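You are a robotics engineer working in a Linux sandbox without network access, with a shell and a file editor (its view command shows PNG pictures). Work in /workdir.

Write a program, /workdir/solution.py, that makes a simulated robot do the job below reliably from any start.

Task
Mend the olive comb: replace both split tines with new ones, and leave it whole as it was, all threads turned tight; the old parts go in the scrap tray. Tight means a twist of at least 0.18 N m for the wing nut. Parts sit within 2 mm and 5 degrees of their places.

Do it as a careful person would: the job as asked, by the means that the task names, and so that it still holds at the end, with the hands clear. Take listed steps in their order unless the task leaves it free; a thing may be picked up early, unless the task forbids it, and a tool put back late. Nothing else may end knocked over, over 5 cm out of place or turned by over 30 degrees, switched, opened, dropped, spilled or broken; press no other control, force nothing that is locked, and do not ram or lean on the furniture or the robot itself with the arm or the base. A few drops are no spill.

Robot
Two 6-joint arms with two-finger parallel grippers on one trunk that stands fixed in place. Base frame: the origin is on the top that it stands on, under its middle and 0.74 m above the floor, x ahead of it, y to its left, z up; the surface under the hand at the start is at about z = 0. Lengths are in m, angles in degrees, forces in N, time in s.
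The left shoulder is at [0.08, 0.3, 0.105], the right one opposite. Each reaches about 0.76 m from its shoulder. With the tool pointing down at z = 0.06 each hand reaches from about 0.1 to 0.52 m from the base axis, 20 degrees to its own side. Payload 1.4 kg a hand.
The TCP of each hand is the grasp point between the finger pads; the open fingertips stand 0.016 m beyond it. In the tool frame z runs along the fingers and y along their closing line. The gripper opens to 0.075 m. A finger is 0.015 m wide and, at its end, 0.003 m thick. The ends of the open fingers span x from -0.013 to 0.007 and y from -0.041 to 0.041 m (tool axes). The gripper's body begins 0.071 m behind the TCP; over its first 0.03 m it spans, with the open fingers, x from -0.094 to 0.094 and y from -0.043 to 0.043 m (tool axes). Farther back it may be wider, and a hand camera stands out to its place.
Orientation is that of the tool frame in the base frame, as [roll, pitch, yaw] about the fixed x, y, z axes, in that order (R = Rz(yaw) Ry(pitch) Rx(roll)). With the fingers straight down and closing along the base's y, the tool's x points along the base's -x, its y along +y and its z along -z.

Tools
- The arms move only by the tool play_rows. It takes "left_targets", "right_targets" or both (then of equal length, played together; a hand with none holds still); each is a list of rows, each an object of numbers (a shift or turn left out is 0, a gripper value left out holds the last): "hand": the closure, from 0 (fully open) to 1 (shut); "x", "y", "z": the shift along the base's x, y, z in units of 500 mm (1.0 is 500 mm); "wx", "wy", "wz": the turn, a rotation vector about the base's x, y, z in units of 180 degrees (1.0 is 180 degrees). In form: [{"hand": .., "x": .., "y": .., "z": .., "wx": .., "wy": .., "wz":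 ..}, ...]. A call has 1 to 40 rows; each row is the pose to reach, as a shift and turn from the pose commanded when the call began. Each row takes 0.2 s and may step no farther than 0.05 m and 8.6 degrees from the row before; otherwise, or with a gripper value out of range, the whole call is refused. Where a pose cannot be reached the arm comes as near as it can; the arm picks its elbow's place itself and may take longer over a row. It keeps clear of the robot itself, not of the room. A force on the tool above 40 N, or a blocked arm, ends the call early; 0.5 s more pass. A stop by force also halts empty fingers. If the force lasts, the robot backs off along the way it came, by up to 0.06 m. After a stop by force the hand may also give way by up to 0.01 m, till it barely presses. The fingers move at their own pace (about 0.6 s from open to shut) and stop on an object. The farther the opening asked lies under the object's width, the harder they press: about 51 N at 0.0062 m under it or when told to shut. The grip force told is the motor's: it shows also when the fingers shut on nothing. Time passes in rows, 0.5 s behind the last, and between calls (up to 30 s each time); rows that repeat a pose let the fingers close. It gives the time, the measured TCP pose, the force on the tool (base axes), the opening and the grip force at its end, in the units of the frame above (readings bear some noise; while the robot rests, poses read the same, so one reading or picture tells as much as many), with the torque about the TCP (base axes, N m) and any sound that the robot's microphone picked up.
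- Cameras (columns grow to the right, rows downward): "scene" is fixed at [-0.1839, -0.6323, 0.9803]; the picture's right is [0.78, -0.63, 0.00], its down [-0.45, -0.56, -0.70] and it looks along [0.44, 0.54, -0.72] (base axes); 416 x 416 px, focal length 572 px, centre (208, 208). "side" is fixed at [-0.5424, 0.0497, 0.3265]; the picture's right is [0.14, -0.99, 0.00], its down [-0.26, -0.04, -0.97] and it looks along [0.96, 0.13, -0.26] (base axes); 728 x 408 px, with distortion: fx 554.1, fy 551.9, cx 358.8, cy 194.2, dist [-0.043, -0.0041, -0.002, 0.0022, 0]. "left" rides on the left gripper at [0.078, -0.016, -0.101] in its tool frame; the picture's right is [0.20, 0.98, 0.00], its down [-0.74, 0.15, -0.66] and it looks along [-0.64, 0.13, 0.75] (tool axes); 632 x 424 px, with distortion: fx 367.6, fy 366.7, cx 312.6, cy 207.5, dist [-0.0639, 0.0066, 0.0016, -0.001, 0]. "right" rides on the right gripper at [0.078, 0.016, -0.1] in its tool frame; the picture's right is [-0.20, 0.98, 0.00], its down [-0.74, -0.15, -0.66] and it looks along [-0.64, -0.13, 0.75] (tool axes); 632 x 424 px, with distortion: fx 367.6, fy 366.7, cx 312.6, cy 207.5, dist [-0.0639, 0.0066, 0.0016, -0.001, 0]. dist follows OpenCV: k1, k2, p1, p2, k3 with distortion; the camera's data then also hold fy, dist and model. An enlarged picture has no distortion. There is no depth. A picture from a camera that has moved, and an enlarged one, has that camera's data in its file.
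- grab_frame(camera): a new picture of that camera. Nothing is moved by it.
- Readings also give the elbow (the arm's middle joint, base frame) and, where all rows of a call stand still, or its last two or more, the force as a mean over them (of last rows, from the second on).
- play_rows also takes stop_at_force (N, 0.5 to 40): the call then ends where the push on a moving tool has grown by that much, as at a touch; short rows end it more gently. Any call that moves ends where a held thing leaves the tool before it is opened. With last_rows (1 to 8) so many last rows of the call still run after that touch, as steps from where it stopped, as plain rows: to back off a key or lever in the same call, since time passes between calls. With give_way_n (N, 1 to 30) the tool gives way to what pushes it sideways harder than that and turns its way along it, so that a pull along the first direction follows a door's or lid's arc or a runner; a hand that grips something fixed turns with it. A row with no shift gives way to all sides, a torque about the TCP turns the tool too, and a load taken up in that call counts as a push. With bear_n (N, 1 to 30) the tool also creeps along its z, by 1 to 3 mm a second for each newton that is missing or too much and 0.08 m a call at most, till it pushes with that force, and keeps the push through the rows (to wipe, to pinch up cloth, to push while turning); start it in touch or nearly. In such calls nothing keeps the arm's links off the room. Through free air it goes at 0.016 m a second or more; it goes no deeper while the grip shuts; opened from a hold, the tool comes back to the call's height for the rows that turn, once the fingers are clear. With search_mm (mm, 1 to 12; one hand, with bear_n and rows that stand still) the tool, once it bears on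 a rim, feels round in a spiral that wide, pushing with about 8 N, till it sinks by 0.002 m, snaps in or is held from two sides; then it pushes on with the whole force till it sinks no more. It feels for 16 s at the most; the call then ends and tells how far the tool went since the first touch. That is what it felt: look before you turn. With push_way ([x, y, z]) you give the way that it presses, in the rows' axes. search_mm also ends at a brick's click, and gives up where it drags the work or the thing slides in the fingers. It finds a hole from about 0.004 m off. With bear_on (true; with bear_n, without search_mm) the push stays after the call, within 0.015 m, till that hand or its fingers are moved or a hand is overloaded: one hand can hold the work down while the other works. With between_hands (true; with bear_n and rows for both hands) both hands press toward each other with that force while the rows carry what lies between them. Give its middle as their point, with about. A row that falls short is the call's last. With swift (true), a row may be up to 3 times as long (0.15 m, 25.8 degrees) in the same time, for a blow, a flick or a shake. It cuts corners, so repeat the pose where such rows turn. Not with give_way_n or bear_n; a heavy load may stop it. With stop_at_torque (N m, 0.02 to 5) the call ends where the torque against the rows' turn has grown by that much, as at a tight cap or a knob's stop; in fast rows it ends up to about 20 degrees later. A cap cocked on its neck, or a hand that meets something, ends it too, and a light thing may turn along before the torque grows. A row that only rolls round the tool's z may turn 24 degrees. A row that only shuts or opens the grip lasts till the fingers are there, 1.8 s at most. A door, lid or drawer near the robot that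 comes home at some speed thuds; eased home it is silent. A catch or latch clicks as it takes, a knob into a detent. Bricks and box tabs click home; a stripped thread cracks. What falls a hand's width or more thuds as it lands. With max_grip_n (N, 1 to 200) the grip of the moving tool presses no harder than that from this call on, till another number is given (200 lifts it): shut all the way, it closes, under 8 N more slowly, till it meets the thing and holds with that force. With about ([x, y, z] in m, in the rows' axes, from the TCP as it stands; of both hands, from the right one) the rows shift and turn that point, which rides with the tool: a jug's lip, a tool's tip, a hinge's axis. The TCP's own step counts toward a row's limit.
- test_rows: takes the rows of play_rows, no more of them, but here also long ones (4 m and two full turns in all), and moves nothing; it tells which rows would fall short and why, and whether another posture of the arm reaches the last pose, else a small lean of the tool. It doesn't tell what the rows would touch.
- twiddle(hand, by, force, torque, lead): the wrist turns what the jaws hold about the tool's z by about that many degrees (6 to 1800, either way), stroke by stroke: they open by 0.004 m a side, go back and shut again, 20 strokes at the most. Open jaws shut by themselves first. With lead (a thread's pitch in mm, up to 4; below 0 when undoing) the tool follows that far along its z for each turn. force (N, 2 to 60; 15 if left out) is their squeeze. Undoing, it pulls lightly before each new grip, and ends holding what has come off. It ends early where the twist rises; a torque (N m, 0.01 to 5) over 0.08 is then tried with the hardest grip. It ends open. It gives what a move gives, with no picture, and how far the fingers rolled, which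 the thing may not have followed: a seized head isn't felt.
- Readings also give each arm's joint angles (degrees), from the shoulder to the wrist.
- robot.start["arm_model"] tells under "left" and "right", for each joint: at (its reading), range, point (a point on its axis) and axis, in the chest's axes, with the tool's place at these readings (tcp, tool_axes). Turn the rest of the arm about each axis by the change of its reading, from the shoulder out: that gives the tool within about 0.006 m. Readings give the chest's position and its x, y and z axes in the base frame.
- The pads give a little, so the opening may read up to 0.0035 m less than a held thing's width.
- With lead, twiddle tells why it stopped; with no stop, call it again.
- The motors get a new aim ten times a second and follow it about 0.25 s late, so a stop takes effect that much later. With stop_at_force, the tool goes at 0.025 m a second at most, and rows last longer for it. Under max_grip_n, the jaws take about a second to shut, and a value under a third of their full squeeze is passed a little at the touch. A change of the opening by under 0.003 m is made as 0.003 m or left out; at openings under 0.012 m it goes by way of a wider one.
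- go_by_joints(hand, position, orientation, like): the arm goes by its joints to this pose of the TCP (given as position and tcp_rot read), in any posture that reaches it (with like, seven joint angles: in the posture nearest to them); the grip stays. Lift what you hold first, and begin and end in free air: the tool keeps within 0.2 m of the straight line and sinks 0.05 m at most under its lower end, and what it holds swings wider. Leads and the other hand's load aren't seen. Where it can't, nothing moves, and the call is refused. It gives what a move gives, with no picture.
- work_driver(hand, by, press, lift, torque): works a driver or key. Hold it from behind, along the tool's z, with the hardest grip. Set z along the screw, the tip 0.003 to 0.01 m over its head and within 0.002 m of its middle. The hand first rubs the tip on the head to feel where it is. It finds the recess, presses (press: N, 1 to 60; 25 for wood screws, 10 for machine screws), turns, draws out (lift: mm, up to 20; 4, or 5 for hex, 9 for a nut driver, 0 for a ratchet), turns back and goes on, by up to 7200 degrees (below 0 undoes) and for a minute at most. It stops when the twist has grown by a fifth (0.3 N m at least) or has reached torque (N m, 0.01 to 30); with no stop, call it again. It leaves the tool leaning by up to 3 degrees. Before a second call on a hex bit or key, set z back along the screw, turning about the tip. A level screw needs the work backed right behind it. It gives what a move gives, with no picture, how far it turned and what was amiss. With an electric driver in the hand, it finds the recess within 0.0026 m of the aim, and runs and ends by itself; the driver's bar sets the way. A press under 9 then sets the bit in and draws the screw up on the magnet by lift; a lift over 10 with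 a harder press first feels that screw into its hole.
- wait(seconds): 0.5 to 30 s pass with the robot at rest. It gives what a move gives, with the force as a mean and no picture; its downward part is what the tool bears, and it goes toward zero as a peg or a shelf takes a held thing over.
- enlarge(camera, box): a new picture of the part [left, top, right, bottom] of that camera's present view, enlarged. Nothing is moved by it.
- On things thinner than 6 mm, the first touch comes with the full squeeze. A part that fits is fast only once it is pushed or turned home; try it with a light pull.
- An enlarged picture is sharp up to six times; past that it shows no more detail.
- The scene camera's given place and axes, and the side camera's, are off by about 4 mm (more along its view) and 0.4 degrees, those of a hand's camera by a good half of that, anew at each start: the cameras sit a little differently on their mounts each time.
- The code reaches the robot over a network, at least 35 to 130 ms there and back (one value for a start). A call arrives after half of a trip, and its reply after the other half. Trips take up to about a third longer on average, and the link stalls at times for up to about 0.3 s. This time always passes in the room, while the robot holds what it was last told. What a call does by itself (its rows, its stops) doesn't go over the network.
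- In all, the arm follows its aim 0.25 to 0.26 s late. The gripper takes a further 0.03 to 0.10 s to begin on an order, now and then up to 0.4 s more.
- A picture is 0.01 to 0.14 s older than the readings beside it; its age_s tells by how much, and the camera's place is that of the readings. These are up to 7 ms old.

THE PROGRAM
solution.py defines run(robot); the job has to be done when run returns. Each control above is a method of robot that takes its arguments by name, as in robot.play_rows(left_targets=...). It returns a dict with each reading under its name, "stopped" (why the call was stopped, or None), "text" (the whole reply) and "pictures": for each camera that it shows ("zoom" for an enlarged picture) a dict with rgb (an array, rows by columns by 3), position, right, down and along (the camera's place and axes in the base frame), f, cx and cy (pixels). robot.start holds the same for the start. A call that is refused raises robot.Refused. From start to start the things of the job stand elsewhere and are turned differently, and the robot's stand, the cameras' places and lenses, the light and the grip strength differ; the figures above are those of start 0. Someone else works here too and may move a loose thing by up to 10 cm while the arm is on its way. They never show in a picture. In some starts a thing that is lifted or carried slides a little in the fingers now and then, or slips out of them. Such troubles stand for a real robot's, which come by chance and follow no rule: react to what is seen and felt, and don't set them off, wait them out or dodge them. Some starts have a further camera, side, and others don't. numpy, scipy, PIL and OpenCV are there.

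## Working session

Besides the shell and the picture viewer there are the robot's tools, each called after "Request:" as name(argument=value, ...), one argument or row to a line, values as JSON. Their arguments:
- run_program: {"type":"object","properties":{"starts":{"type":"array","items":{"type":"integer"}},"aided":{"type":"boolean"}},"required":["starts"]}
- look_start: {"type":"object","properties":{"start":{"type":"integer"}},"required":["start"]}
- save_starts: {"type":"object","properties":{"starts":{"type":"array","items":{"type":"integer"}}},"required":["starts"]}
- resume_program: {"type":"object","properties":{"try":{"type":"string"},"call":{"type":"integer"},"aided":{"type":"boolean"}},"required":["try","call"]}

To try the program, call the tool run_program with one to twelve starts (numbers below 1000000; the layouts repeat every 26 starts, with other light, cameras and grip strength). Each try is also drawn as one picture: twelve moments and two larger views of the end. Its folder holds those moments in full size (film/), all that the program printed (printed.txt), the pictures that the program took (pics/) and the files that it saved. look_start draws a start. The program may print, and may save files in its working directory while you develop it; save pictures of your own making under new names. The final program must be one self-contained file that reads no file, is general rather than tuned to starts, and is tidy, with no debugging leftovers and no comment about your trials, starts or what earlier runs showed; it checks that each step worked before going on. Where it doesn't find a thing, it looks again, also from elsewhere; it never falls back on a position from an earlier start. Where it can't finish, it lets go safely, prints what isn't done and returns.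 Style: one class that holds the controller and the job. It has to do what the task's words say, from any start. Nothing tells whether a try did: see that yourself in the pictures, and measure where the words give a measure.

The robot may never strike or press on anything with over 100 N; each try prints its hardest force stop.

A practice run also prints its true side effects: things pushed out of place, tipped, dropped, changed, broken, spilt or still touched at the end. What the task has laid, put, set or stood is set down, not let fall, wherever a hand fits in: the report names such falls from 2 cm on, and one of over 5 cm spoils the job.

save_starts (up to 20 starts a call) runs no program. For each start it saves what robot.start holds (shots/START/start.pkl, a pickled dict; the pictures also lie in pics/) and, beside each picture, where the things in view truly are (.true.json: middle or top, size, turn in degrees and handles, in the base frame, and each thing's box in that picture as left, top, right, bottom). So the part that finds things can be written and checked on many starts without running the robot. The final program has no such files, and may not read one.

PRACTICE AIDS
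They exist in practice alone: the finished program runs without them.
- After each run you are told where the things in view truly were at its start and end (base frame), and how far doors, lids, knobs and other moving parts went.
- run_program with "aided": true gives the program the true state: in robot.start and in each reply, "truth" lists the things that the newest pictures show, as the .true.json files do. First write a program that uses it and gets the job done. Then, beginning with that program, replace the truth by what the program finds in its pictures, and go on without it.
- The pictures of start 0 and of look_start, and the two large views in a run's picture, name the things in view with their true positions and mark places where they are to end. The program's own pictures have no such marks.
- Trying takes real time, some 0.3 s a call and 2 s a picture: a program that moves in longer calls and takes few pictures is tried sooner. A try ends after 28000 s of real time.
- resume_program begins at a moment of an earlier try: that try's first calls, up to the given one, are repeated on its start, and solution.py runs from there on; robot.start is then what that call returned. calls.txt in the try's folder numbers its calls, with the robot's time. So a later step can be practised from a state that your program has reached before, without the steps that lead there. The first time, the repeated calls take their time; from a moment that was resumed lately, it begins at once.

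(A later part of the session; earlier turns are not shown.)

Request:
run_program(
  starts=[413,414,415,416,417,418,419,420,421,422,423,424],
)

```text
start 413: the program ran to its end; ended at 930 s after 647 calls; force stops 0; side effects: none; picture: runs/044_start413/film.png
truly, at the start (base frame, m): olive comb middle [0.267, 0.014, 0.026], turned -38.0 degrees; tine middle [0.174, 0.086, 0.058], turned -38.0 degrees; tine middle [0.275, 0.265, 0.054], turned -90.0 degrees; tine middle [0.212, 0.057, 0.058], turned -38.0 degrees; tine middle [0.231, 0.042, 0.058], turned -38.0 degrees; tine middle [0.275, 0.215, 0.054], turned -90.0 degrees; tine middle [0.269, 0.013, 0.058], turned -38.0 degrees; keeper bar middle [0.221, 0.049, 0.036], turned -38.0 degrees; wing nut middle [0.138, 0.114, 0.053], turned -38.0 degrees; wing nut middle [0.304, -0.015, 0.053], turned -38.0 degrees; split tine middle [0.193, 0.071, 0.058], turned -38.0 degrees; split tine middle [0.25, 0.027, 0.058], turned -38.0 degrees; scrap tray top [0.296, -0.385, 0.004], turned -82.0 degrees; scrap tray middle [0.296, -0.385, 0.014], turned -82.0 degrees; leaflet middle [0.558, -0.052, 0.133], turned -93.0 degrees
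truly, at the end (base frame, m): olive comb middle [0.268, 0.007, 0.026], turned -49.0 degrees; tine middle [0.19, 0.096, 0.058], turned -49.0 degrees; tine middle [0.206, 0.078, 0.058], turned 132.0 degrees; tine middle [0.222, 0.06, 0.058], turned -53.0 degrees; tine middle [0.238, 0.042, 0.058], turned -49.0 degrees; tine middle [0.254, 0.024, 0.058], turned 143.0 degrees; tine middle [0.269, 0.006, 0.058], turned -34.0 degrees; keeper bar middle [0.229, 0.051, 0.036], turned -49.0 degrees; wing nut middle [0.161, 0.13, 0.053], turned -80.0 degrees; wing nut middle [0.3, -0.028, 0.053], turned 48.0 degrees; split tine middle [0.305, -0.387, 0.01], turned -72.0 degrees; split tine middle [0.26, -0.383, 0.01], turned 160.0 degrees; scrap tray top [0.296, -0.385, 0.004], turned -82.0 degrees; scrap tray middle [0.296, -0.385, 0.014], turned -82.0 degrees
The comb is mended.

start 414: the program ran to its end; ended at 824 s after 536 calls; force stops 0; side effects: none; picture: runs/044_start414/film.png
truly, at the start (base frame, m): olive comb middle [0.272, 0.194, 0.026], turned -101.0 degrees; tine middle [0.295, 0.31, 0.058], turned -101.0 degrees; tine middle [0.594, 0.417, 0.054], turned -135.0 degrees; tine middle [0.286, 0.263, 0.058], turned -101.0 degrees; tine middle [0.281, 0.239, 0.058], turned -101.0 degrees; tine middle [0.559, 0.382, 0.054], turned -135.0 degrees; tine middle [0.272, 0.192, 0.058], turned -101.0 degrees; keeper bar middle [0.284, 0.251, 0.036], turned -101.0 degrees; wing nut middle [0.304, 0.354, 0.053], turned -101.0 degrees; wing nut middle [0.263, 0.148, 0.053], turned -101.0 degrees; split tine middle [0.291, 0.286, 0.058], turned -101.0 degrees; split tine middle [0.277, 0.216, 0.058], turned -101.0 degrees; scrap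 tray top [0.203, -0.137, 0.004], turned -136.0 degrees; scrap tray middle [0.203, -0.137, 0.014], turned -136.0 degrees; leaflet middle [0.587, 0.087, 0.133], turned -122.0 degrees
truly, at the end (base frame, m): olive comb middle [0.271, 0.194, 0.026], turned -107.0 degrees; tine middle [0.306, 0.306, 0.058], turned -116.0 degrees; tine middle [0.278, 0.214, 0.058], turned -160.0 degrees; tine middle [0.292, 0.26, 0.058], turned -105.0 degrees; tine middle [0.285, 0.237, 0.058], turned -103.0 degrees; tine middle [0.299, 0.283, 0.058], turned -171.0 degrees; tine middle [0.27, 0.191, 0.058], turned -102.0 degrees; keeper bar middle [0.288, 0.248, 0.036], turned -108.0 degrees; wing nut middle [0.319, 0.349, 0.053], turned 41.0 degrees; wing nut middle [0.257, 0.149, 0.053], turned 8.0 degrees; split tine middle [0.186, -0.113, 0.01], turned -50.0 degrees; split tine middle [0.202, -0.144, 0.01], turned 90.0 degrees; scrap tray top [0.203, -0.137, 0.004], turned -136.0 degrees; scrap tray middle [0.203, -0.137, 0.014], turned -136.0 degrees
The comb is mended.

start 415: the program ran to its end; ended at 943 s after 659 calls; force stops 0; side effects: none; picture: runs/044_start415/film.png
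truly, at the start (base frame, m): olive comb middle [0.333, 0.246, 0.026], turned -169.0 degrees; tine middle [0.449, 0.268, 0.058], turned -169.0 degrees; tine middle [0.594, 0.417, 0.054], turned -135.0 degrees; tine middle [0.402, 0.259, 0.058], turned -169.0 degrees; tine middle [0.378, 0.254, 0.058], turned -169.0 degrees; tine middle [0.559, 0.382, 0.054], turned -135.0 degrees; tine middle [0.331, 0.245, 0.058], turned -169.0 degrees; keeper bar middle [0.39, 0.257, 0.036], turned -169.0 degrees; wing nut middle [0.493, 0.276, 0.053], turned -169.0 degrees; wing nut middle [0.287, 0.237, 0.053], turned -169.0 degrees; split tine middle [0.425, 0.263, 0.058], turned -169.0 degrees; split tine middle [0.355, 0.25, 0.058], turned -169.0 degrees; scrap tray top [0.168, -0.094, 0.004], turned -149.0 degrees; scrap tray middle [0.168, -0.094, 0.014], turned -149.0 degrees; leaflet middle [0.541, -0.021, 0.133], turned -138.0 degrees
truly, at the end (base frame, m): olive comb middle [0.33, 0.253, 0.026], turned -159.0 degrees; tine middle [0.44, 0.295, 0.058], turned -158.0 degrees; tine middle [0.351, 0.261, 0.058], turned -173.0 degrees; tine middle [0.396, 0.278, 0.058], turned -159.0 degrees; tine middle [0.373, 0.27, 0.058], turned -157.0 degrees; tine middle [0.418, 0.287, 0.058], turned 158.0 degrees; tine middle [0.329, 0.252, 0.058], turned -154.0 degrees; keeper bar middle [0.385, 0.274, 0.036], turned -159.0 degrees; wing nut middle [0.482, 0.312, 0.053], turned -151.0 degrees; wing nut middle [0.287, 0.236, 0.053], turned -106.0 degrees; split tine middle [0.184, -0.109, 0.01], turned 103.0 degrees; split tine middle [0.144, -0.067, 0.01], turned 121.0 degrees; scrap tray top [0.168, -0.094, 0.004], turned -149.0 degrees; scrap tray middle [0.168, -0.094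, 0.014], turned -149.0 degrees; leaflet middle [0.541, -0.021, 0.133], turned -138.0 degrees
The comb is mended.

start 416: the program ran to its end; ended at 931 s after 691 calls; force stops 0; side effects: none; picture: runs/044_start416/film.png
truly, at the start (base frame, m): olive comb middle [0.341, 0.258, 0.026], turned -140.0 degrees; tine middle [0.431, 0.334, 0.058], turned -140.0 degrees; tine middle [0.594, 0.417, 0.054], turned -135.0 degrees; tine middle [0.394, 0.303, 0.058], turned -140.0 degrees; tine middle [0.376, 0.288, 0.058], turned -140.0 degrees; tine middle [0.559, 0.382, 0.054], turned -135.0 degrees; tine middle [0.339, 0.257, 0.058], turned -140.0 degrees; keeper bar middle [0.385, 0.295, 0.036], turned -140.0 degrees; wing nut middle [0.466, 0.363, 0.053], turned -140.0 degrees; wing nut middle [0.304, 0.228, 0.053], turned -140.0 degrees; split tine middle [0.413, 0.318, 0.058], turned -140.0 degrees; split tine middle [0.358, 0.272, 0.058], turned -140.0 degrees; scrap tray top [0.163, -0.101, 0.004], turned -162.0 degrees; leaflet middle [0.505, 0.054, 0.133], turned -150.0 degrees; scrap tray middle [0.163, -0.101, 0.014], turned -162.0 degrees
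truly, at the end (base frame, m): olive comb middle [0.323, 0.263, 0.026], turned -144.0 degrees; tine middle [0.419, 0.332, 0.058], turned -142.0 degrees; tine middle [0.341, 0.276, 0.058], turned 179.0 degrees; tine middle [0.38, 0.304, 0.058], turned -146.0 degrees; tine middle [0.36, 0.29, 0.058], turned -144.0 degrees; tine middle [0.399, 0.318, 0.058], turned 141.0 degrees; tine middle [0.321, 0.262, 0.058], turned -142.0 degrees; keeper bar middle [0.371, 0.297, 0.036], turned -144.0 degrees; wing nut middle [0.455, 0.359, 0.053], turned -48.0 degrees; wing nut middle [0.285, 0.236, 0.053], turned -151.0 degrees; split tine middle [0.17, -0.134, 0.01], turned 95.0 degrees; split tine middle [0.136, -0.054, 0.01], turned -70.0 degrees; scrap tray top [0.163, -0.101, 0.004], turned -162.0 degrees; scrap tray middle [0.163, -0.101, 0.014], turned -162.0 degrees; leaflet middle [0.505, 0.054, 0.133], turned -150.0 degrees
The comb is mended.

start 417: the program ran to its end; ended at 892 s after 612 calls; force stops 0; side effects: none; picture: runs/044_start417/film.png
truly, at the start (base frame, m): olive comb middle [0.219, 0.046, 0.026], turned -128.0 degrees; tine middle [0.292, 0.139, 0.058], turned -128.0 degrees; tine middle [0.225, 0.315, 0.054], turned -90.0 degrees; tine middle [0.262, 0.101, 0.058], turned -128.0 degrees; tine middle [0.248, 0.082, 0.058], turned -128.0 degrees; tine middle [0.225, 0.265, 0.054], turned -90.0 degrees; tine middle [0.218, 0.045, 0.058], turned -128.0 degrees; keeper bar middle [0.255, 0.092, 0.036], turned -128.0 degrees; wing nut middle [0.32, 0.174, 0.053], turned -128.0 degrees; wing nut middle [0.19, 0.009, 0.053], turned -128.0 degrees; split tine middle [0.277, 0.12, 0.058], turned -128.0 degrees; split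 tine middle [0.233, 0.064, 0.058], turned -128.0 degrees; scrap tray top [0.24, -0.379, 0.004], turned -72.0 degrees; scrap tray middle [0.24, -0.379, 0.014], turned -72.0 degrees; leaflet middle [0.526, -0.059, 0.133], turned -94.0 degrees
truly, at the end (base frame, m): olive comb middle [0.214, 0.048, 0.026], turned -126.0 degrees; tine middle [0.283, 0.144, 0.058], turned -124.0 degrees; tine middle [0.269, 0.124, 0.058], turned -142.0 degrees; tine middle [0.255, 0.105, 0.058], turned -118.0 degrees; tine middle [0.241, 0.085, 0.058], turned -123.0 degrees; tine middle [0.227, 0.065, 0.058], turned -143.0 degrees; tine middle [0.213, 0.046, 0.058], turned -121.0 degrees; keeper bar middle [0.248, 0.095, 0.036], turned -125.0 degrees; wing nut middle [0.309, 0.18, 0.053], turned -87.0 degrees; wing nut middle [0.187, 0.01, 0.052], turned 43.0 degrees; split tine middle [0.25, -0.407, 0.01], turned 153.0 degrees; split tine middle [0.224, -0.351, 0.01], turned -63.0 degrees; scrap tray top [0.24, -0.379, 0.004], turned -72.0 degrees; leaflet middle [0.526, -0.059, 0.133], turned -94.0 degrees; scrap tray middle [0.24, -0.379, 0.014], turned -72.0 degrees
The comb is mended.

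start 418: the program ran to its end; ended at 911 s after 636 calls; force stops 0; side effects: none; picture: runs/044_start418/film.png
truly, at the start (base frame, m): olive comb middle [0.416, -0.003, 0.026], turned -94.0 degrees; tine middle [0.425, 0.115, 0.058], turned -94.0 degrees; tine middle [0.275, 0.165, 0.054], turned -90.0 degrees; tine middle [0.421, 0.067, 0.058], turned -94.0 degrees; tine middle [0.419, 0.043, 0.058], turned -94.0 degrees; tine middle [0.275, 0.115, 0.054], turned -90.0 degrees; tine middle [0.416, -0.005, 0.058], turned -94.0 degrees; keeper bar middle [0.42, 0.055, 0.036], turned -94.0 degrees; wing nut middle [0.428, 0.159, 0.053], turned -94.0 degrees; wing nut middle [0.412, -0.05, 0.053], turned -94.0 degrees; split tine middle [0.423, 0.091, 0.058], turned -94.0 degrees; split tine middle [0.417, 0.019, 0.058], turned -94.0 degrees; scrap tray top [0.193, -0.506, 0.004], turned -97.0 degrees; leaflet middle [0.598, -0.147, 0.133], turned -96.0 degrees; scrap tray middle [0.193, -0.506, 0.014], turned -97.0 degrees
truly, at the end (base frame, m): olive comb middle [0.418, 0.001, 0.026], turned -94.0 degrees; tine middle [0.427, 0.119, 0.058], turned -81.0 degrees; tine middle [0.425, 0.094, 0.058], turned -60.0 degrees; tine middle [0.423, 0.07, 0.058], turned -84.0 degrees; tine middle [0.421, 0.046, 0.058], turned -87.0 degrees; tine middle [0.419, 0.022, 0.058], turned -93.0 degrees; tine middle [0.418, -0.001, 0.058], turned -90.0 degrees; keeper bar middle [0.423, 0.059, 0.036], turned -94.0 degrees; wing nut middle [0.43, 0.163, 0.053], turned 110.0 degrees; wing nut middle [0.414, -0.046, 0.052], turned -169.0 degrees; split tine middle [0.199, -0.518, 0.01], turned -58.0 degrees; split tine middle [0.172, -0.504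, 0.01], turned 143.0 degrees; scrap tray top [0.193, -0.506, 0.004], turned -97.0 degrees; scrap tray middle [0.193, -0.506, 0.014], turned -97.0 degrees; leaflet middle [0.598, -0.147, 0.133], turned -96.0 degrees
The comb is mended.

start 419: the program ran to its end; ended at 898 s after 640 calls; force stops 0; side effects: none; picture: runs/044_start419/film.png
truly, at the start (base frame, m): olive comb middle [0.321, 0.122, 0.026], turned -159.0 degrees; tine middle [0.43, 0.165, 0.058], turned -159.0 degrees; tine middle [0.523, 0.346, 0.054], turned -135.0 degrees; tine middle [0.386, 0.147, 0.058], turned -159.0 degrees; tine middle [0.363, 0.138, 0.058], turned -159.0 degrees; tine middle [0.488, 0.311, 0.054], turned -135.0 degrees; tine middle [0.319, 0.121, 0.058], turned -159.0 degrees; keeper bar middle [0.375, 0.143, 0.036], turned -159.0 degrees; wing nut middle [0.472, 0.181, 0.053], turned -159.0 degrees; wing nut middle [0.277, 0.104, 0.053], turned -159.0 degrees; split tine middle [0.408, 0.156, 0.058], turned -159.0 degrees; split tine middle [0.341, 0.13, 0.058], turned -159.0 degrees; scrap tray top [0.142, -0.107, 0.004], turned -134.0 degrees; scrap tray middle [0.142, -0.107, 0.014], turned -134.0 degrees; leaflet middle [0.545, -0.081, 0.133], turned -130.0 degrees
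truly, at the end (base frame, m): olive comb middle [0.314, 0.133, 0.026], turned -161.0 degrees; tine middle [0.425, 0.172, 0.058], turned -149.0 degrees; tine middle [0.335, 0.14, 0.058], turned 153.0 degrees; tine middle [0.38, 0.156, 0.058], turned -159.0 degrees; tine middle [0.357, 0.148, 0.058], turned -162.0 degrees; tine middle [0.402, 0.164, 0.058], turned 139.0 degrees; tine middle [0.312, 0.132, 0.058], turned -164.0 degrees; keeper bar middle [0.369, 0.151, 0.036], turned -161.0 degrees; wing nut middle [0.468, 0.186, 0.053], turned -70.0 degrees; wing nut middle [0.269, 0.118, 0.053], turned -180.0 degrees; split tine middle [0.132, -0.115, 0.01], turned 97.0 degrees; split tine middle [0.114, -0.078, 0.01], turned -47.0 degrees; scrap tray top [0.142, -0.107, 0.004], turned -134.0 degrees; scrap tray middle [0.142, -0.107, 0.014], turned -134.0 degrees; leaflet middle [0.545, -0.081, 0.133], turned -130.0 degrees
The comb is mended.

start 420: the program ran to its end; ended at 835 s after 596 calls; force stops 0; side effects: none; picture: runs/044_start420/film.png
truly, at the start (base frame, m): olive comb middle [0.329, 0.002, 0.026], turned -93.0 degrees; tine middle [0.336, 0.119, 0.058], turned -93.0 degrees; tine middle [0.275, 0.265, 0.054], turned -90.0 degrees; tine middle [0.333, 0.072, 0.058], turned -93.0 degrees; tine middle [0.331, 0.048, 0.058], turned -93.0 degrees; tine middle [0.275, 0.215, 0.054], turned -90.0 degrees; tine middle [0.329, 0.0, 0.058], turned -93.0 degrees; keeper bar middle [0.332, 0.06, 0.036], turned -93.0 degrees; wing nut middle [0.338, 0.164, 0.053], turned -93.0 degrees; wing nut middle [0.326, -0.045, 0.053], turned -93.0 degrees; split tine middle [0.334, 0.096, 0.058], turned -93.0 degrees; split tine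 middle [0.33, 0.024, 0.058], turned -93.0 degrees; scrap tray top [0.35, -0.386, 0.004], turned -85.0 degrees; scrap tray middle [0.35, -0.386, 0.014], turned -85.0 degrees; leaflet middle [0.554, -0.053, 0.133], turned -102.0 degrees
truly, at the end (base frame, m): olive comb middle [0.326, 0.028, 0.026], turned -92.0 degrees; tine middle [0.329, 0.146, 0.058], turned -93.0 degrees; tine middle [0.329, 0.122, 0.058], turned -73.0 degrees; tine middle [0.328, 0.098, 0.058], turned -96.0 degrees; tine middle [0.327, 0.074, 0.058], turned -94.0 degrees; tine middle [0.327, 0.05, 0.058], turned -92.0 degrees; tine middle [0.326, 0.026, 0.058], turned -90.0 degrees; keeper bar middle [0.328, 0.086, 0.036], turned -92.0 degrees; wing nut middle [0.331, 0.191, 0.053], turned -152.0 degrees; wing nut middle [0.324, -0.019, 0.053], turned -83.0 degrees; split tine middle [0.378, -0.381, 0.01], turned -39.0 degrees; split tine middle [0.325, -0.383, 0.01], turned 19.0 degrees; scrap tray top [0.35, -0.386, 0.004], turned -85.0 degrees; scrap tray middle [0.35, -0.386, 0.014], turned -85.0 degrees
The comb is mended.

start 421: the program ran to its end; ended at 929 s after 649 calls; force stops 0; side effects: none; picture: runs/044_start421/film.png
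truly, at the start (base frame, m): olive comb middle [0.236, 0.16, 0.026], turned -167.0 degrees; tine middle [0.351, 0.187, 0.058], turned -167.0 degrees; tine middle [0.559, 0.382, 0.054], turned -135.0 degrees; tine middle [0.304, 0.176, 0.058], turned -167.0 degrees; tine middle [0.281, 0.17, 0.058], turned -167.0 degrees; tine middle [0.523, 0.346, 0.054], turned -135.0 degrees; tine middle [0.234, 0.159, 0.058], turned -167.0 degrees; keeper bar middle [0.293, 0.173, 0.036], turned -167.0 degrees; wing nut middle [0.395, 0.197, 0.053], turned -167.0 degrees; wing nut middle [0.191, 0.149, 0.053], turned -167.0 degrees; split tine middle [0.328, 0.181, 0.058], turned -167.0 degrees; split tine middle [0.258, 0.165, 0.058], turned -167.0 degrees; scrap tray top [0.266, -0.13, 0.004], turned -143.0 degrees; scrap tray middle [0.266, -0.13, 0.014], turned -143.0 degrees; leaflet middle [0.608, 0.015, 0.133], turned -133.0 degrees
truly, at the end (base frame, m): olive comb middle [0.225, 0.133, 0.026], turned -159.0 degrees; tine middle [0.336, 0.175, 0.058], turned -161.0 degrees; tine middle [0.246, 0.14, 0.058], turned 125.0 degrees; tine middle [0.291, 0.157, 0.058], turned -160.0 degrees; tine middle [0.268, 0.149, 0.058], turned -158.0 degrees; tine middle [0.313, 0.166, 0.058], turned 156.0 degrees; tine middle [0.224, 0.132, 0.058], turned -155.0 degrees; keeper bar middle [0.28, 0.153, 0.036], turned -159.0 degrees; wing nut middle [0.378, 0.19, 0.054], turned 40.0 degrees; wing nut middle [0.181, 0.116, 0.052], turned -131.0 degrees; split tine middle [0.263, -0.131, 0.018], turned -1.0 degrees; split tine middle [0.27, -0.121, 0.01], turned -142.0 degrees; scrap tray top [0.266, -0.13, 0.004], turned -143.0 degrees; scrap tray middle [0.266, -0.13, 0.014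], turned -143.0 degrees
The comb is mended.

start 422: the program ran to its end; ended at 90 s after 109 calls; force stops 0; side effects: none; picture: runs/044_start422/film.png
truly, at the start (base frame, m): olive comb middle [0.403, -0.051, 0.026], turned -21.0 degrees; tine middle [0.293, -0.009, 0.058], turned -21.0 degrees; tine middle [0.135, -0.025, 0.054], turned 0.0 degrees; tine middle [0.338, -0.026, 0.058], turned -21.0 degrees; tine middle [0.36, -0.035, 0.058], turned -21.0 degrees; tine middle [0.185, -0.025, 0.054], turned 0.0 degrees; tine middle [0.405, -0.052, 0.058], turned -21.0 degrees; keeper bar middle [0.349, -0.03, 0.036], turned -21.0 degrees; wing nut middle [0.251, 0.008, 0.053], turned -21.0 degrees; wing nut middle [0.447, -0.068, 0.053], turned -21.0 degrees; split tine middle [0.316, -0.017, 0.058], turned -21.0 degrees; split tine middle [0.383, -0.043, 0.058], turned -21.0 degrees; scrap tray top [0.717, -0.124, 0.004], turned 1.0 degrees; leaflet middle [0.584, 0.258, 0.133], turned 2.0 degrees; scrap tray middle [0.717, -0.124, 0.014], turned 1.0 degrees
truly, at the end (base frame, m): olive comb middle [0.403, -0.051, 0.026], turned -21.0 degrees; tine middle [0.293, -0.009, 0.058], turned -21.0 degrees; tine middle [0.135, -0.025, 0.054], turned 0.0 degrees; tine middle [0.338, -0.026, 0.058], turned -21.0 degrees; tine middle [0.36, -0.035, 0.058], turned -21.0 degrees; tine middle [0.185, -0.025, 0.054], turned 0.0 degrees; tine middle [0.405, -0.052, 0.058], turned -21.0 degrees; keeper bar middle [0.349, -0.03, 0.036], turned -21.0 degrees; wing nut middle [0.251, 0.008, 0.053], turned -21.0 degrees; wing nut middle [0.447, -0.068, 0.053], turned -21.0 degrees; split tine middle [0.316, -0.017, 0.058], turned -21.0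 degrees; split tine middle [0.383, -0.043, 0.058], turned -21.0 degrees; scrap tray top [0.717, -0.124, 0.004], turned 1.0 degrees; leaflet middle [0.584, 0.258, 0.133], turned 2.0 degrees
Trouble: no free way for the left arm
Trouble: no free way for the left arm
Trouble: no free way for the left arm
Trouble: no free way for the left arm
Trouble: no free way for the left arm
Trouble: no free way for the left arm
Trouble: no free way for the left arm
Trouble: no free way for the left arm
Trouble: no free way for the left arm
Not done: find the parts, and all that follows.
Trouble: no free way for the left arm
Trouble: no free way for the left arm
Trouble: no free way for the left arm
Trouble: no free way for the left arm
Trouble: no free way for the left arm

start 423: the program ran to its end; ended at 882 s after 588 calls; force stops 0; side effects: none; picture: runs/044_start423/film.png
truly, at the start (base frame, m): olive comb middle [0.236, 0.238, 0.026], turned -120.0 degrees; tine middle [0.295, 0.34, 0.058], turned -120.0 degrees; tine middle [0.225, 0.615, 0.054], turned -90.0 degrees; tine middle [0.271, 0.299, 0.058], turned -120.0 degrees; tine middle [0.259, 0.278, 0.058], turned -120.0 degrees; tine middle [0.225, 0.565, 0.054], turned -90.0 degrees; tine middle [0.235, 0.236, 0.058], turned -120.0 degrees; keeper bar middle [0.265, 0.288, 0.036], turned -120.0 degrees; wing nut middle [0.318, 0.379, 0.053], turned -120.0 degrees; wing nut middle [0.212, 0.197, 0.053], turned -120.0 degrees; split tine middle [0.283, 0.319, 0.058], turned -120.0 degrees; split tine middle [0.247, 0.257, 0.058], turned -120.0 degrees; scrap tray top [0.193, -0.039, 0.004], turned -91.0 degrees; leaflet middle [0.526, 0.344, 0.133], turned -93.0 degrees; scrap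 tray middle [0.193, -0.039, 0.014], turned -91.0 degrees
truly, at the end (base frame, m): olive comb middle [0.244, 0.209, 0.026], turned -116.0 degrees; tine middle [0.295, 0.315, 0.058], turned -115.0 degrees; tine middle [0.254, 0.229, 0.058], turned 174.0 degrees; tine middle [0.275, 0.272, 0.058], turned -125.0 degrees; tine middle [0.264, 0.25, 0.058], turned -127.0 degrees; tine middle [0.285, 0.293, 0.058], turned 169.0 degrees; tine middle [0.243, 0.207, 0.058], turned -126.0 degrees; keeper bar middle [0.27, 0.262, 0.036], turned -116.0 degrees; wing nut middle [0.315, 0.356, 0.053], turned -160.0 degrees; wing nut middle [0.224, 0.166, 0.053], turned 124.0 degrees; split tine middle [0.183, -0.041, 0.01], turned 118.0 degrees; split tine middle [0.17, -0.025, 0.01], turned -47.0 degrees; scrap tray top [0.193, -0.039, 0.004], turned -91.0 degrees; scrap tray middle [0.193, -0.039, 0.014], turned -91.0 degrees
Trouble: the left arm comes too near the robot's body
The comb is mended.

start 424: the program ran to its end; ended at 849 s after 571 calls; force stops 0; side effects: none; picture: runs/044_start424/film.png
truly, at the start (base frame, m): olive comb middle [0.363, 0.114, 0.026], turned -154.0 degrees; tine middle [0.469, 0.165, 0.058], turned -154.0 degrees; tine middle [0.594, 0.417, 0.054], turned -135.0 degrees; tine middle [0.426, 0.144, 0.058], turned -154.0 degrees; tine middle [0.404, 0.134, 0.058], turned -154.0 degrees; tine middle [0.559, 0.382, 0.054], turned -135.0 degrees; tine middle [0.361, 0.113, 0.058], turned -154.0 degrees; keeper bar middle [0.415, 0.139, 0.036], turned -154.0 degrees; wing nut middle [0.51, 0.185, 0.053], turned -154.0 degrees; wing nut middle [0.32, 0.094, 0.053], turned -154.0 degrees; split tine middle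 [0.447, 0.155, 0.058], turned -154.0 degrees; split tine middle [0.382, 0.124, 0.058], turned -154.0 degrees; scrap tray top [0.195, -0.143, 0.004], turned -129.0 degrees; scrap tray middle [0.195, -0.143, 0.014], turned -129.0 degrees; leaflet middle [0.609, 0.044, 0.133], turned -141.0 degrees
truly, at the end (base frame, m): olive comb middle [0.36, 0.117, 0.026], turned -153.0 degrees; tine middle [0.465, 0.171, 0.058], turned -133.0 degrees; tine middle [0.38, 0.127, 0.058], turned 149.0 degrees; tine middle [0.423, 0.149, 0.058], turned -138.0 degrees; tine middle [0.402, 0.138, 0.058], turned -136.0 degrees; tine middle [0.444, 0.16, 0.058], turned 165.0 degrees; tine middle [0.359, 0.116, 0.058], turned -139.0 degrees; keeper bar middle [0.412, 0.144, 0.036], turned -153.0 degrees; wing nut middle [0.505, 0.192, 0.053], turned -111.0 degrees; wing nut middle [0.319, 0.095, 0.053], turned -151.0 degrees; split tine middle [0.188, -0.136, 0.01], turned 65.0 degrees; split tine middle [0.149, -0.105, 0.01], turned 148.0 degrees; scrap tray top [0.195, -0.143, 0.004], turned -129.0 degrees; scrap tray middle [0.195, -0.143, 0.014], turned -129.0 degrees
The comb is mended.
```

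View /workdir/runs/044_start422/film.png

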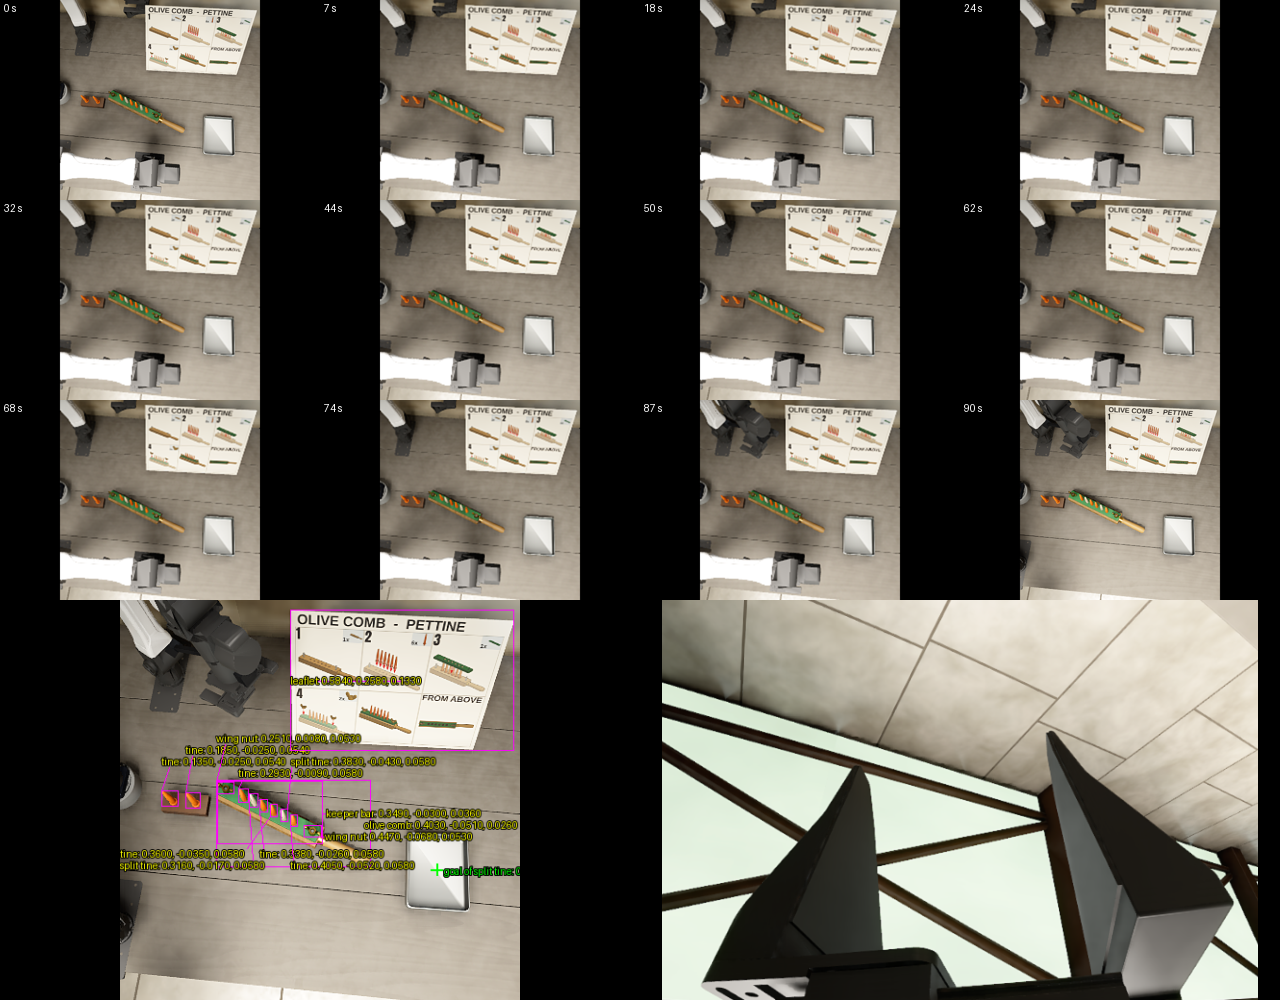

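```bash
cd /workdir && cp solution.py final_043.py && sed -n '1,/def play/p' src/d_robot.py; sed -n '/def settle/,$p' src/d_robot.py
```

```text
# --------------------------------------------------------------------------------- the robot

NUTS = ("first nut", "second nut")
SPARES = ("first spare", "second spare")
NUT_NIP, NUT_OPENING, NUT_LIFT = 9, 23, 27
HOLD_DOWN = 25  # N on a nut that is being tightened, so that the comb does not turn with it
TIGHT = 0.37  # N m read at the wrist; about 0.1 of it is the joints' friction and noise
DIRECTIONS = np.arange(-180, 180, 6.0)


def way_to_hold(turns, opening, widths, grips, rest=EYE, goals=EYE[None], lift=45):
    """A way to hold a kind of part.

    The turns leave the part looking the same. The fingers come with this opening and shut to
    within these widths; grips are the tool's poses on the part, the best first. So held, the part
    is lifted by lift off the table and lies there as in rest; let go as in one of the goals, it
    comes to lie the right way up.
    """
    return Record(turns=turns, opening=opening, widths=widths, grips=list(grips), rest=rest,
                  goals=goals, lift=lift)


def shallow_grips(frame, heights, tilts):
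    """Grips on a frame that take it with the very tips of the fingers."""
    return (frame @ grip_pose(*grid(heights, tilts)) @ move(z=-1.5)).reshape(-1, 4, 4)


TINE_TURNS, HALF_TURNS = spin("z", np.arange(0, 360, 15.0)), spin("z", [0, 180])
BAR_TURNS = np.vstack([HALF_TURNS, HALF_TURNS @ move(z=11.8) @ spin("x", 180)])
ALONG_BAR = move(np.array([[0], [-45], [45]]))
LYING_GRIPS = shallow_grips(EYE, [43, 34, 60], [90, 70, 110, 50, 25, -70, -90, -110])
HANDLING = {
    "tine": way_to_hold(TINE_TURNS, 20, (5, 13.5), [
        *grip_pose(*np.transpose([(66, 10), (66, 20), (66, 0), (64, 30), (66, -15), (58, 40)])),
        *shallow_grips(EYE, [43], [52, 58, 64, -58]), *LYING_GRIPS], LYING),
    "split": way_to_hold(TINE_TURNS, 20, (5, 13.5), [
        *grip_pose(*np.transpose([(60, 52), (43, 50), (62, 40), (64, 28), (66, 12)])),
        *LYING_GRIPS, *shallow_grips(EYE, [43], [58, 125])], LYING),
    "nut": way_to_hold(HALF_TURNS, NUT_OPENING, (13.5, 18), grip_pose(NUT_NIP, [0, 8, 15, 22, 30])),
    "bar": way_to_hold(EYE[None], 48, (30, 36), [
        turn @ grip for grip in grip_pose(7, [0, 8, 15, -10, -20]) for turn in HALF_TURNS]),
}
# The ways to hold a part that has fallen, in the order in which they are tried.
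FALLEN = {
    "nut": [way_to_hold(HALF_TURNS, NUT_OPENING, (13.5, 18),
                        shallow_grips(EYE, [7], [0, 15, -15, 30, -30])),
            way_to_hold(spin("z", [0, 10, -10, 19, -19, 180, 170, -170, 161, -161]), 50, (34, 42),
                        shallow_grips(spin("z", 90), [17], np.arange(-180, 180, 4)),
                        rest=move(z=14) @ spin("x", 122),
                        goals=(move(z=[0, 5, 5, 8, 8, 18, 18, 19, 19])
                               @ spin("x", [0, 28, -28, 20, -20, 30, -30, 36, -36])))],
    "bar": [way_to_hold(BAR_TURNS, 44, (30, 36),
                        shallow_grips(ALONG_BAR, [7], [0, 15, -15]), lift=84),
            way_to_hold(BAR_TURNS, 26, (9, 14),
                        shallow_grips(ALONG_BAR @ move(z=6) @ spin("x", -90), [10], [0, 15, -15]),
                        rest=move(z=17) @ spin("x", 90),
                        goals=move(z=22) @ spin("x", [55, -55]), lift=84)],
}
FALLEN["tine"] = FALLEN["split"] = [
    way_to_hold(TINE_TURNS, 18, (5, 13.5), LYING_GRIPS, LYING, LYING @ HALF_TURNS, 60)]


class CombMender:
    """Keeps a model of the things on the table, and mends the comb with it.

    A thing's place is given in the frame of its parent: another thing, a hand, or None for the
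    table. Its place is None while it has not been found. Steps raise RuntimeError when they fail.
    """

    def __init__(self, robot):
        self.robot, self.state = robot, robot.start
        self.lenses, self.whites = dict(robot.start["pictures"]), {}
        self.rng = np.random.default_rng(0)
        self.arms = {}
        for hand in SIDES:
            mount = inv(self.reading(hand)) @ camera_pose(self.lenses[hand])
            self.arms[hand] = Record(offsets=np.zeros(6), base=BASES[hand], given_mount=mount,
                                     mount=mount, aim=self.reading(hand), aim_known=False,
                                     lag=LAG, sag=np.zeros(6), lead=np.zeros(6), calibrated=False,
                                     parked=False, barred=[])
        self.free_space = np.vstack([self.arm_spheres(hand) for hand in SIDES])
        parts = [("leaflet", "leaflet", None, None), ("comb", "body", None, None),
                 ("block", "block", None, None), ("tray", "tray", None, None),
                 ("bar", "bar", "comb", move(z=BAR_SEAT))]
        parts += [(name, "nut", "comb", move(x, 0, NUT_SEAT)) for name, x in zip(NUTS, STUD_PLACES)]
        parts += [(name, "tine", "block", move(x, 0, SPARE_SEAT))
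                  for name, x in zip(SPARES, SPARE_PLACES)]
        parts += [(f"tine {number}", "tine", "comb", move(x, 0, TINE_SEAT))
                  for number, x in enumerate(TINE_PLACES, 1)]
        self.things = {name: Record(kind=kind, parent=parent, place=place, seats={parent: place},
                                    rest=EYE, hold=None)
                       for name, kind, parent, place in parts}
        self.orange, self.split, self.lost = {}, {}, {}
        self.home, self.leaflet_doubt = None, 20
        self.variety = 0  # how much chance sways a choice; it grows while a step keeps failing

    # ---- the model

    def reading(self, hand):
        pose = move(*np.array(self.state[hand + "_position"]) * 1000)
        pose[:3, :3] = Rotation.from_euler("xyz", self.state[hand + "_tcp_rot"], True).as_matrix()
        return pose

    def joints(self, hand):
        return inverse(BASES[hand], self.reading(hand)) + self.arms[hand].offsets

    def posture(self, hand, poses):
        return inverse(self.arms[hand].base, poses)

    def tool(self, hand, joints):
        return forward(self.arms[hand].base, joints)

    def room(self, hand, joints):
        return joint_room(joints - self.arms[hand].offsets)

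    def reach(self, hand, poses):
        return self.room(hand, self.posture(hand, poses))

    def opening(self, hand):
        return self.state[hand + "_gripper_width"] * 1000

    def pose(self, name):
        """Where a thing or a hand's tool is."""
        if name is None:
            return EYE
        if name in SIDES:
            return self.tool(name, self.joints(name))
        return self.pose(self.things[name].parent) @ self.things[name].place

    def level(self, name):
        """A standing thing's pose without the lean and height that the arm's errors lend it."""
        root = self.things[self.root(name)]
        return flatten(root.place @ inv(root.rest)) @ root.rest @ inv(root.place) @ self.pose(name)

    def attach(self, name, parent, pose):
        self.things[name].parent, self.things[name].place = parent, inv(self.pose(parent)) @ pose

    def put(self, name, parent, place):
        """Note a part's place on a parent; on the table, it then rests in just that attitude."""
        thing = self.things[name]
        thing.parent, thing.place, thing.rest = parent, place, inv(flatten(place)) @ place

    def handling(self, name):
        return self.things[name].hold or HANDLING[self.things[name].kind]

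    def children(self, name):
        return [child for child, thing in self.things.items() if thing.parent == name]

    def family(self, name):
        return [name] + [part for child in self.children(name) for part in self.family(child)]

    def root(self, name):
        parent = None if name in SIDES else self.things[name].parent
        return name if parent is None else self.root(parent)

    def shape(self, name):
        return SHAPES[self.things[name].kind]

    def known(self):
        """The things that stand somewhere known and are not in a hand."""
        return [name for name in self.things if self.root(name) not in SIDES
                and self.things[self.root(name)].place is not None]

    def corners(self, name):
        points = np.vstack([solid.starts for solid in self.shape(name).solids])
        return apply(self.pose(name), points)

    def spheres(self, hand, joints, opening, loaded=True):
        """Middles and radii of spheres on the arm, with the hand and its load last."""
        last = [hand_spheres(hand, round(opening))]
        for name in self.children(hand) if loaded else ():
            last.append(moved(self.things[name].place, self.shape(name).spheres))
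        groups = LINK_SPHERES + [np.vstack(last)]
        points = [apply(frame, group[:, :3])
                  for frame, group in zip(link_frames(self.arms[hand].base, joints), groups)]
        return np.concatenate(points, -2), np.concatenate([group[:, 3] for group in groups])

    def arm_spheres(self, hand):
        return np.column_stack(self.spheres(hand, self.joints(hand), self.opening(hand), False))

    # ---- planning

    def walls(self):
        """Directions and least distances of any walls behind and beside the leaflet."""
        angles = np.array([72, 90, 108, -15, 15, 165, 195])
        ways = spin("z", yaw_of(self.pose("leaflet")) + angles)[:, :3, 0].T
        margins = np.where(np.abs(angles - 90) < 45, 20, 150)
        limits = [(self.free_space[:, :3] @ ways + self.free_space[:, 3:]).max(0) + margins]
        for name in set(self.children(None)) & set(self.known()):
            limits.append((self.corners(name) @ ways).max(0) + (25 if name == "leaflet" else 110))
        return ways, np.max(limits, 0)

    def gaps(self, points, radii, skip=()):
        """For each set of spheres, its least distance from the things, the pole and the walls."""
        known, spheres = self.known(), numbered(points, radii)
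        least = np.full(len(points), float(FAR))
        lower_gaps(least, spheres, FIXTURES)
        for root in set(self.children(None)) & set(known):
            origin, local = inv(self.pose(root)), moved(inv(self.pose(root)), spheres)
            local[:, 3] += self.leaflet_doubt if root == "leaflet" else 0
            if self.children(root):
                local = local[near_boxes(local, np.vstack([self.shape(root).boxes, LOAD_SPACE]))]
            for name in set(self.family(root)) - set(skip):
                place = origin @ self.pose(name)
                lower_gaps(least, moved(inv(place), local), self.shape(name).boxes)
        if "leaflet" in known:
            ways, limits = self.walls()
            large = radii > 8
            room = limits - points[:, large] @ ways - radii[large, None]
            least = np.minimum(least, room.min((1, 2), initial=FAR))
        return least

    def clearance(self, hand, joints, opening, skip=(), loaded=True):
        """For each posture, the arm's least distance from anything."""
        points, radii = self.spheres(hand, joints, opening, loaded)
        base, wrist = len(LINK_SPHERES[0]), sum(map(len, LINK_SPHERES[:4]))
        least = self.gaps(points[:, base:], radii[base:], skip)
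        # The fingertips may brush the table; the rest of the hand keeps off it.
        heights = (points[..., 2] - np.where(radii > 2, radii + 2, -4.5))[:, wrist:]
        if {"comb", "block"} - set(self.known()):
            heights -= 110  # tines may stand anywhere
        barred = [joint_distance(joints, posture) - 35 for posture in self.arms[hand].barred]
        least = np.min([least, heights.min(1), own_gaps(hand, joints), *barred], 0)
        for other in SIDES:
            if other != hand and self.arms[other].parked:
                boxes = np.insert(self.arm_spheres(other), [3, 3, 3], 0, 1)
                lower_gaps(least, numbered(points[:, radii > 2], radii[radii > 2] + 20),
                           boxes[boxes[:, 6] > 8])
        return least

    def choose(self, hand, poses, costs, lift, opening, shut=None, skip=(), need=1.5, margin=0):
        """Index and cost of the best tool pose that the hand can reach from lift above it."""
        heights = np.linspace(0, lift, int(lift / 30) + 2) if lift else np.zeros(1)
        joints = self.posture(hand, move(z=heights)[:, None] @ poses)
        room = self.room(hand, joints).min(0)
        reached = (room > 1.5 + margin) & (lowest_point(hand, poses) > -4)
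        costs = np.where(reached, costs + 20 / (np.abs(room) + 3), np.inf)
        costs += self.variety * self.rng.random(len(costs))
        order, best = np.argsort(costs)[:np.isfinite(costs).sum()], (None, np.inf)
        for rank, chunk in enumerate(np.split(order[:1500], [12, 24, 48, 96, 200, 400, 700, 1100])):
            if not len(chunk) or costs[chunk[0]] + 1 + rank ** 2 / 3 > best[1]:
                break
            gaps = self.clearance(hand, joints[:, chunk].reshape(-1, 6), opening, skip, False)
            gaps = gaps.reshape(len(heights), -1).min(0)
            totals = np.where(gaps > need, costs[chunk] + 12 / (np.abs(gaps) + 1), np.inf)
            if shut and totals.min() < best[1]:
                gaps = self.clearance(hand, joints[0, chunk], shut, skip, False)
                totals[gaps < need - 1] = np.inf
            if totals.min() < best[1]:
                best = chunk[totals.argmin()], totals.min()
        return best

    def route(self, hand, goal, opening):
        """Postures to pass through on a free way to goal."""
        start = self.joints(hand)
        nodes = ends = np.array([start, goal])
        at_ends = self.clearance(hand, ends, opening)
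        raised = self.posture(hand, move(z=[[60], [120], [180]]) @ self.tool(hand, ends))

        def free(joints):
            away = joint_distance(joints[:, None], ends)
            need = np.minimum((at_ends - 1.5 + away * wide / 175).min(1), wide)
            return self.clearance(hand, joints, opening) > need

        @lru_cache(None)
        def linked(i, j):
            return free(joint_line(nodes[i], nodes[j], 10)).all()

        for count, wide in ((0, 18), (150, 18), (20, 14), (300, 12), (40, 8), (600, 8)):
            linked.cache_clear()
            if count:
                shares = self.rng.uniform(-0.3, 1.3, (count, 1)).clip(0, 1)
                between = start + shares * (goal - start)
                size = self.rng.uniform(0.1, 1, (count, 1))
                shifts = size * self.rng.normal([0, 0, 70], [70, 70, 50], (count, 3))
                tries = self.posture(hand, move(*shifts.T) @ self.tool(hand, between))
                tries += size ** 2 * self.rng.normal(0, [8, 5, 5, 12, 8, 25], (count, 6))
                tries = np.vstack([tries, *raised]).clip(LOWEST + 6, HIGHEST - 6)
                tries = tries[self.room(hand, tries) > 2]
                nodes = np.vstack([ends, tries[free(tries)]])
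            path = shortest_path(joint_distance(nodes[:, None], nodes) ** 1.6 + 200, linked)
            if path:
                return nodes[path]
        raise RuntimeError(f"no free way for the {hand} arm")

    # ---- moving

    def send(self, hand, aims, openings=None):
        """Command the tool, a row for each pose as the motors would read it."""
        arm = self.arms[hand]
        self.restore_aim(hand)
        openings = np.broadcast_to(np.nan if openings is None else openings, len(aims))
        for first in range(0, len(aims), 40):
            chunk = aims[first:first + 40]
            steps = difference(arm.aim, chunk) / [500, 500, 500, 180, 180, 180]
            rows = [dict(zip(("x", "y", "z", "wx", "wy", "wz"), step.tolist())) for step in steps]
            for row, opening in zip(rows, openings[first:]):
                if np.isfinite(opening):
                    row["hand"] = float(1 - opening / WIDEST)
            strides = difference(np.concatenate([[arm.aim], chunk[:-1]]), chunk)
            swift = bool(norm(strides[:, :3], axis=1).max() > 48
                         or norm(strides[:, 3:], axis=1).max() > 8.4)
            self.state = self.robot.play_rows(**{hand + "_targets": rows}, swift=swift)
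            arm.aim, arm.parked = chunk[-1], False
            if self.state["stopped"] or "out of reach" in self.state["text"]:
                arm.aim, arm.aim_known = self.reading(hand), False
                if "meet the robot" in self.state["text"]:
                    arm.barred.append(self.joints(hand))
                    raise RuntimeError(f"the {hand} arm comes too near the robot's body")
                if self.state["stopped"] or len(aims) > 1:
                    raise RuntimeError(f"the {hand} arm fell short: {self.state['stopped']}")

    def command(self, hand, joints, openings=None):
        motors = (joints - self.arms[hand].offsets).clip(LOWEST, HIGHEST)
        self.send(hand, forward(BASES[hand], motors), openings)

    def play(self, hand, way, openings=None, press=0.0, trim=0.0):
    def settle(self, hand, pose, tolerance):
        """Nudge the tool nearer to a pose, without bearing down again on what holds it up."""
        for _ in range(4):
            before = self.pose(hand)
            if is_near(before, pose, tolerance, 1):
                break
            self.nudge(hand, pose)
            held_up = min(before[2, 3], self.pose(hand)[2, 3]) - pose[2, 3]
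            pose = move(z=max(held_up, 0)) @ pose

    def rise(self, hand):
        """Draw the hand straight up, clear of the things on the table, as far as it reaches."""
        poses = move(z=np.arange(0, max(135 - self.pose(hand)[2, 3], 9), 8)) @ self.pose(hand)
        reached = np.cumprod(self.reach(hand, poses[1:]) > -0.5).sum()
        if reached:
            self.slide(hand, poses[reached], 12)

    def park(self, hand, swing=None):
        """Fold the arm up, away from the work or else turned outward by about swing."""
        swings, reaches = grid(np.arange(-60, 91, 10), [215, 250, 285, 320])
        poses = (move(*BASES[hand][:2]) @ spin("z", swings * SIDES[hand]) @ move(reaches)
                 @ spin("z", 180) @ grip_pose(165, 15))
        costs = np.abs(swings - (30 if swing is None else swing)) / 20 + reaches / 50
        for name in {"comb", "block", "tray"} & set(self.known()) if swing is None else ():
            costs += 25 * np.exp(-norm(poses[:, :2, 3] - self.pose(name)[:2, 3], axis=1) / 150)
        index, _ = self.choose(hand, poses, costs, 0, WIDEST, need=5)
        if index is not None and not is_near(self.pose(hand), poses[index], 20, 10):
            self.travel(hand, poses[index])
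        self.arms[hand].parked = True

    def take_up(self, hand):
        """Get the other arm out of the way and this one ready for fine work."""
        for other in SIDES:
            if other != hand and not self.arms[other].parked:
                self.park(other)
        if not self.arms[hand].calibrated:
            self.calibrate(hand)
```

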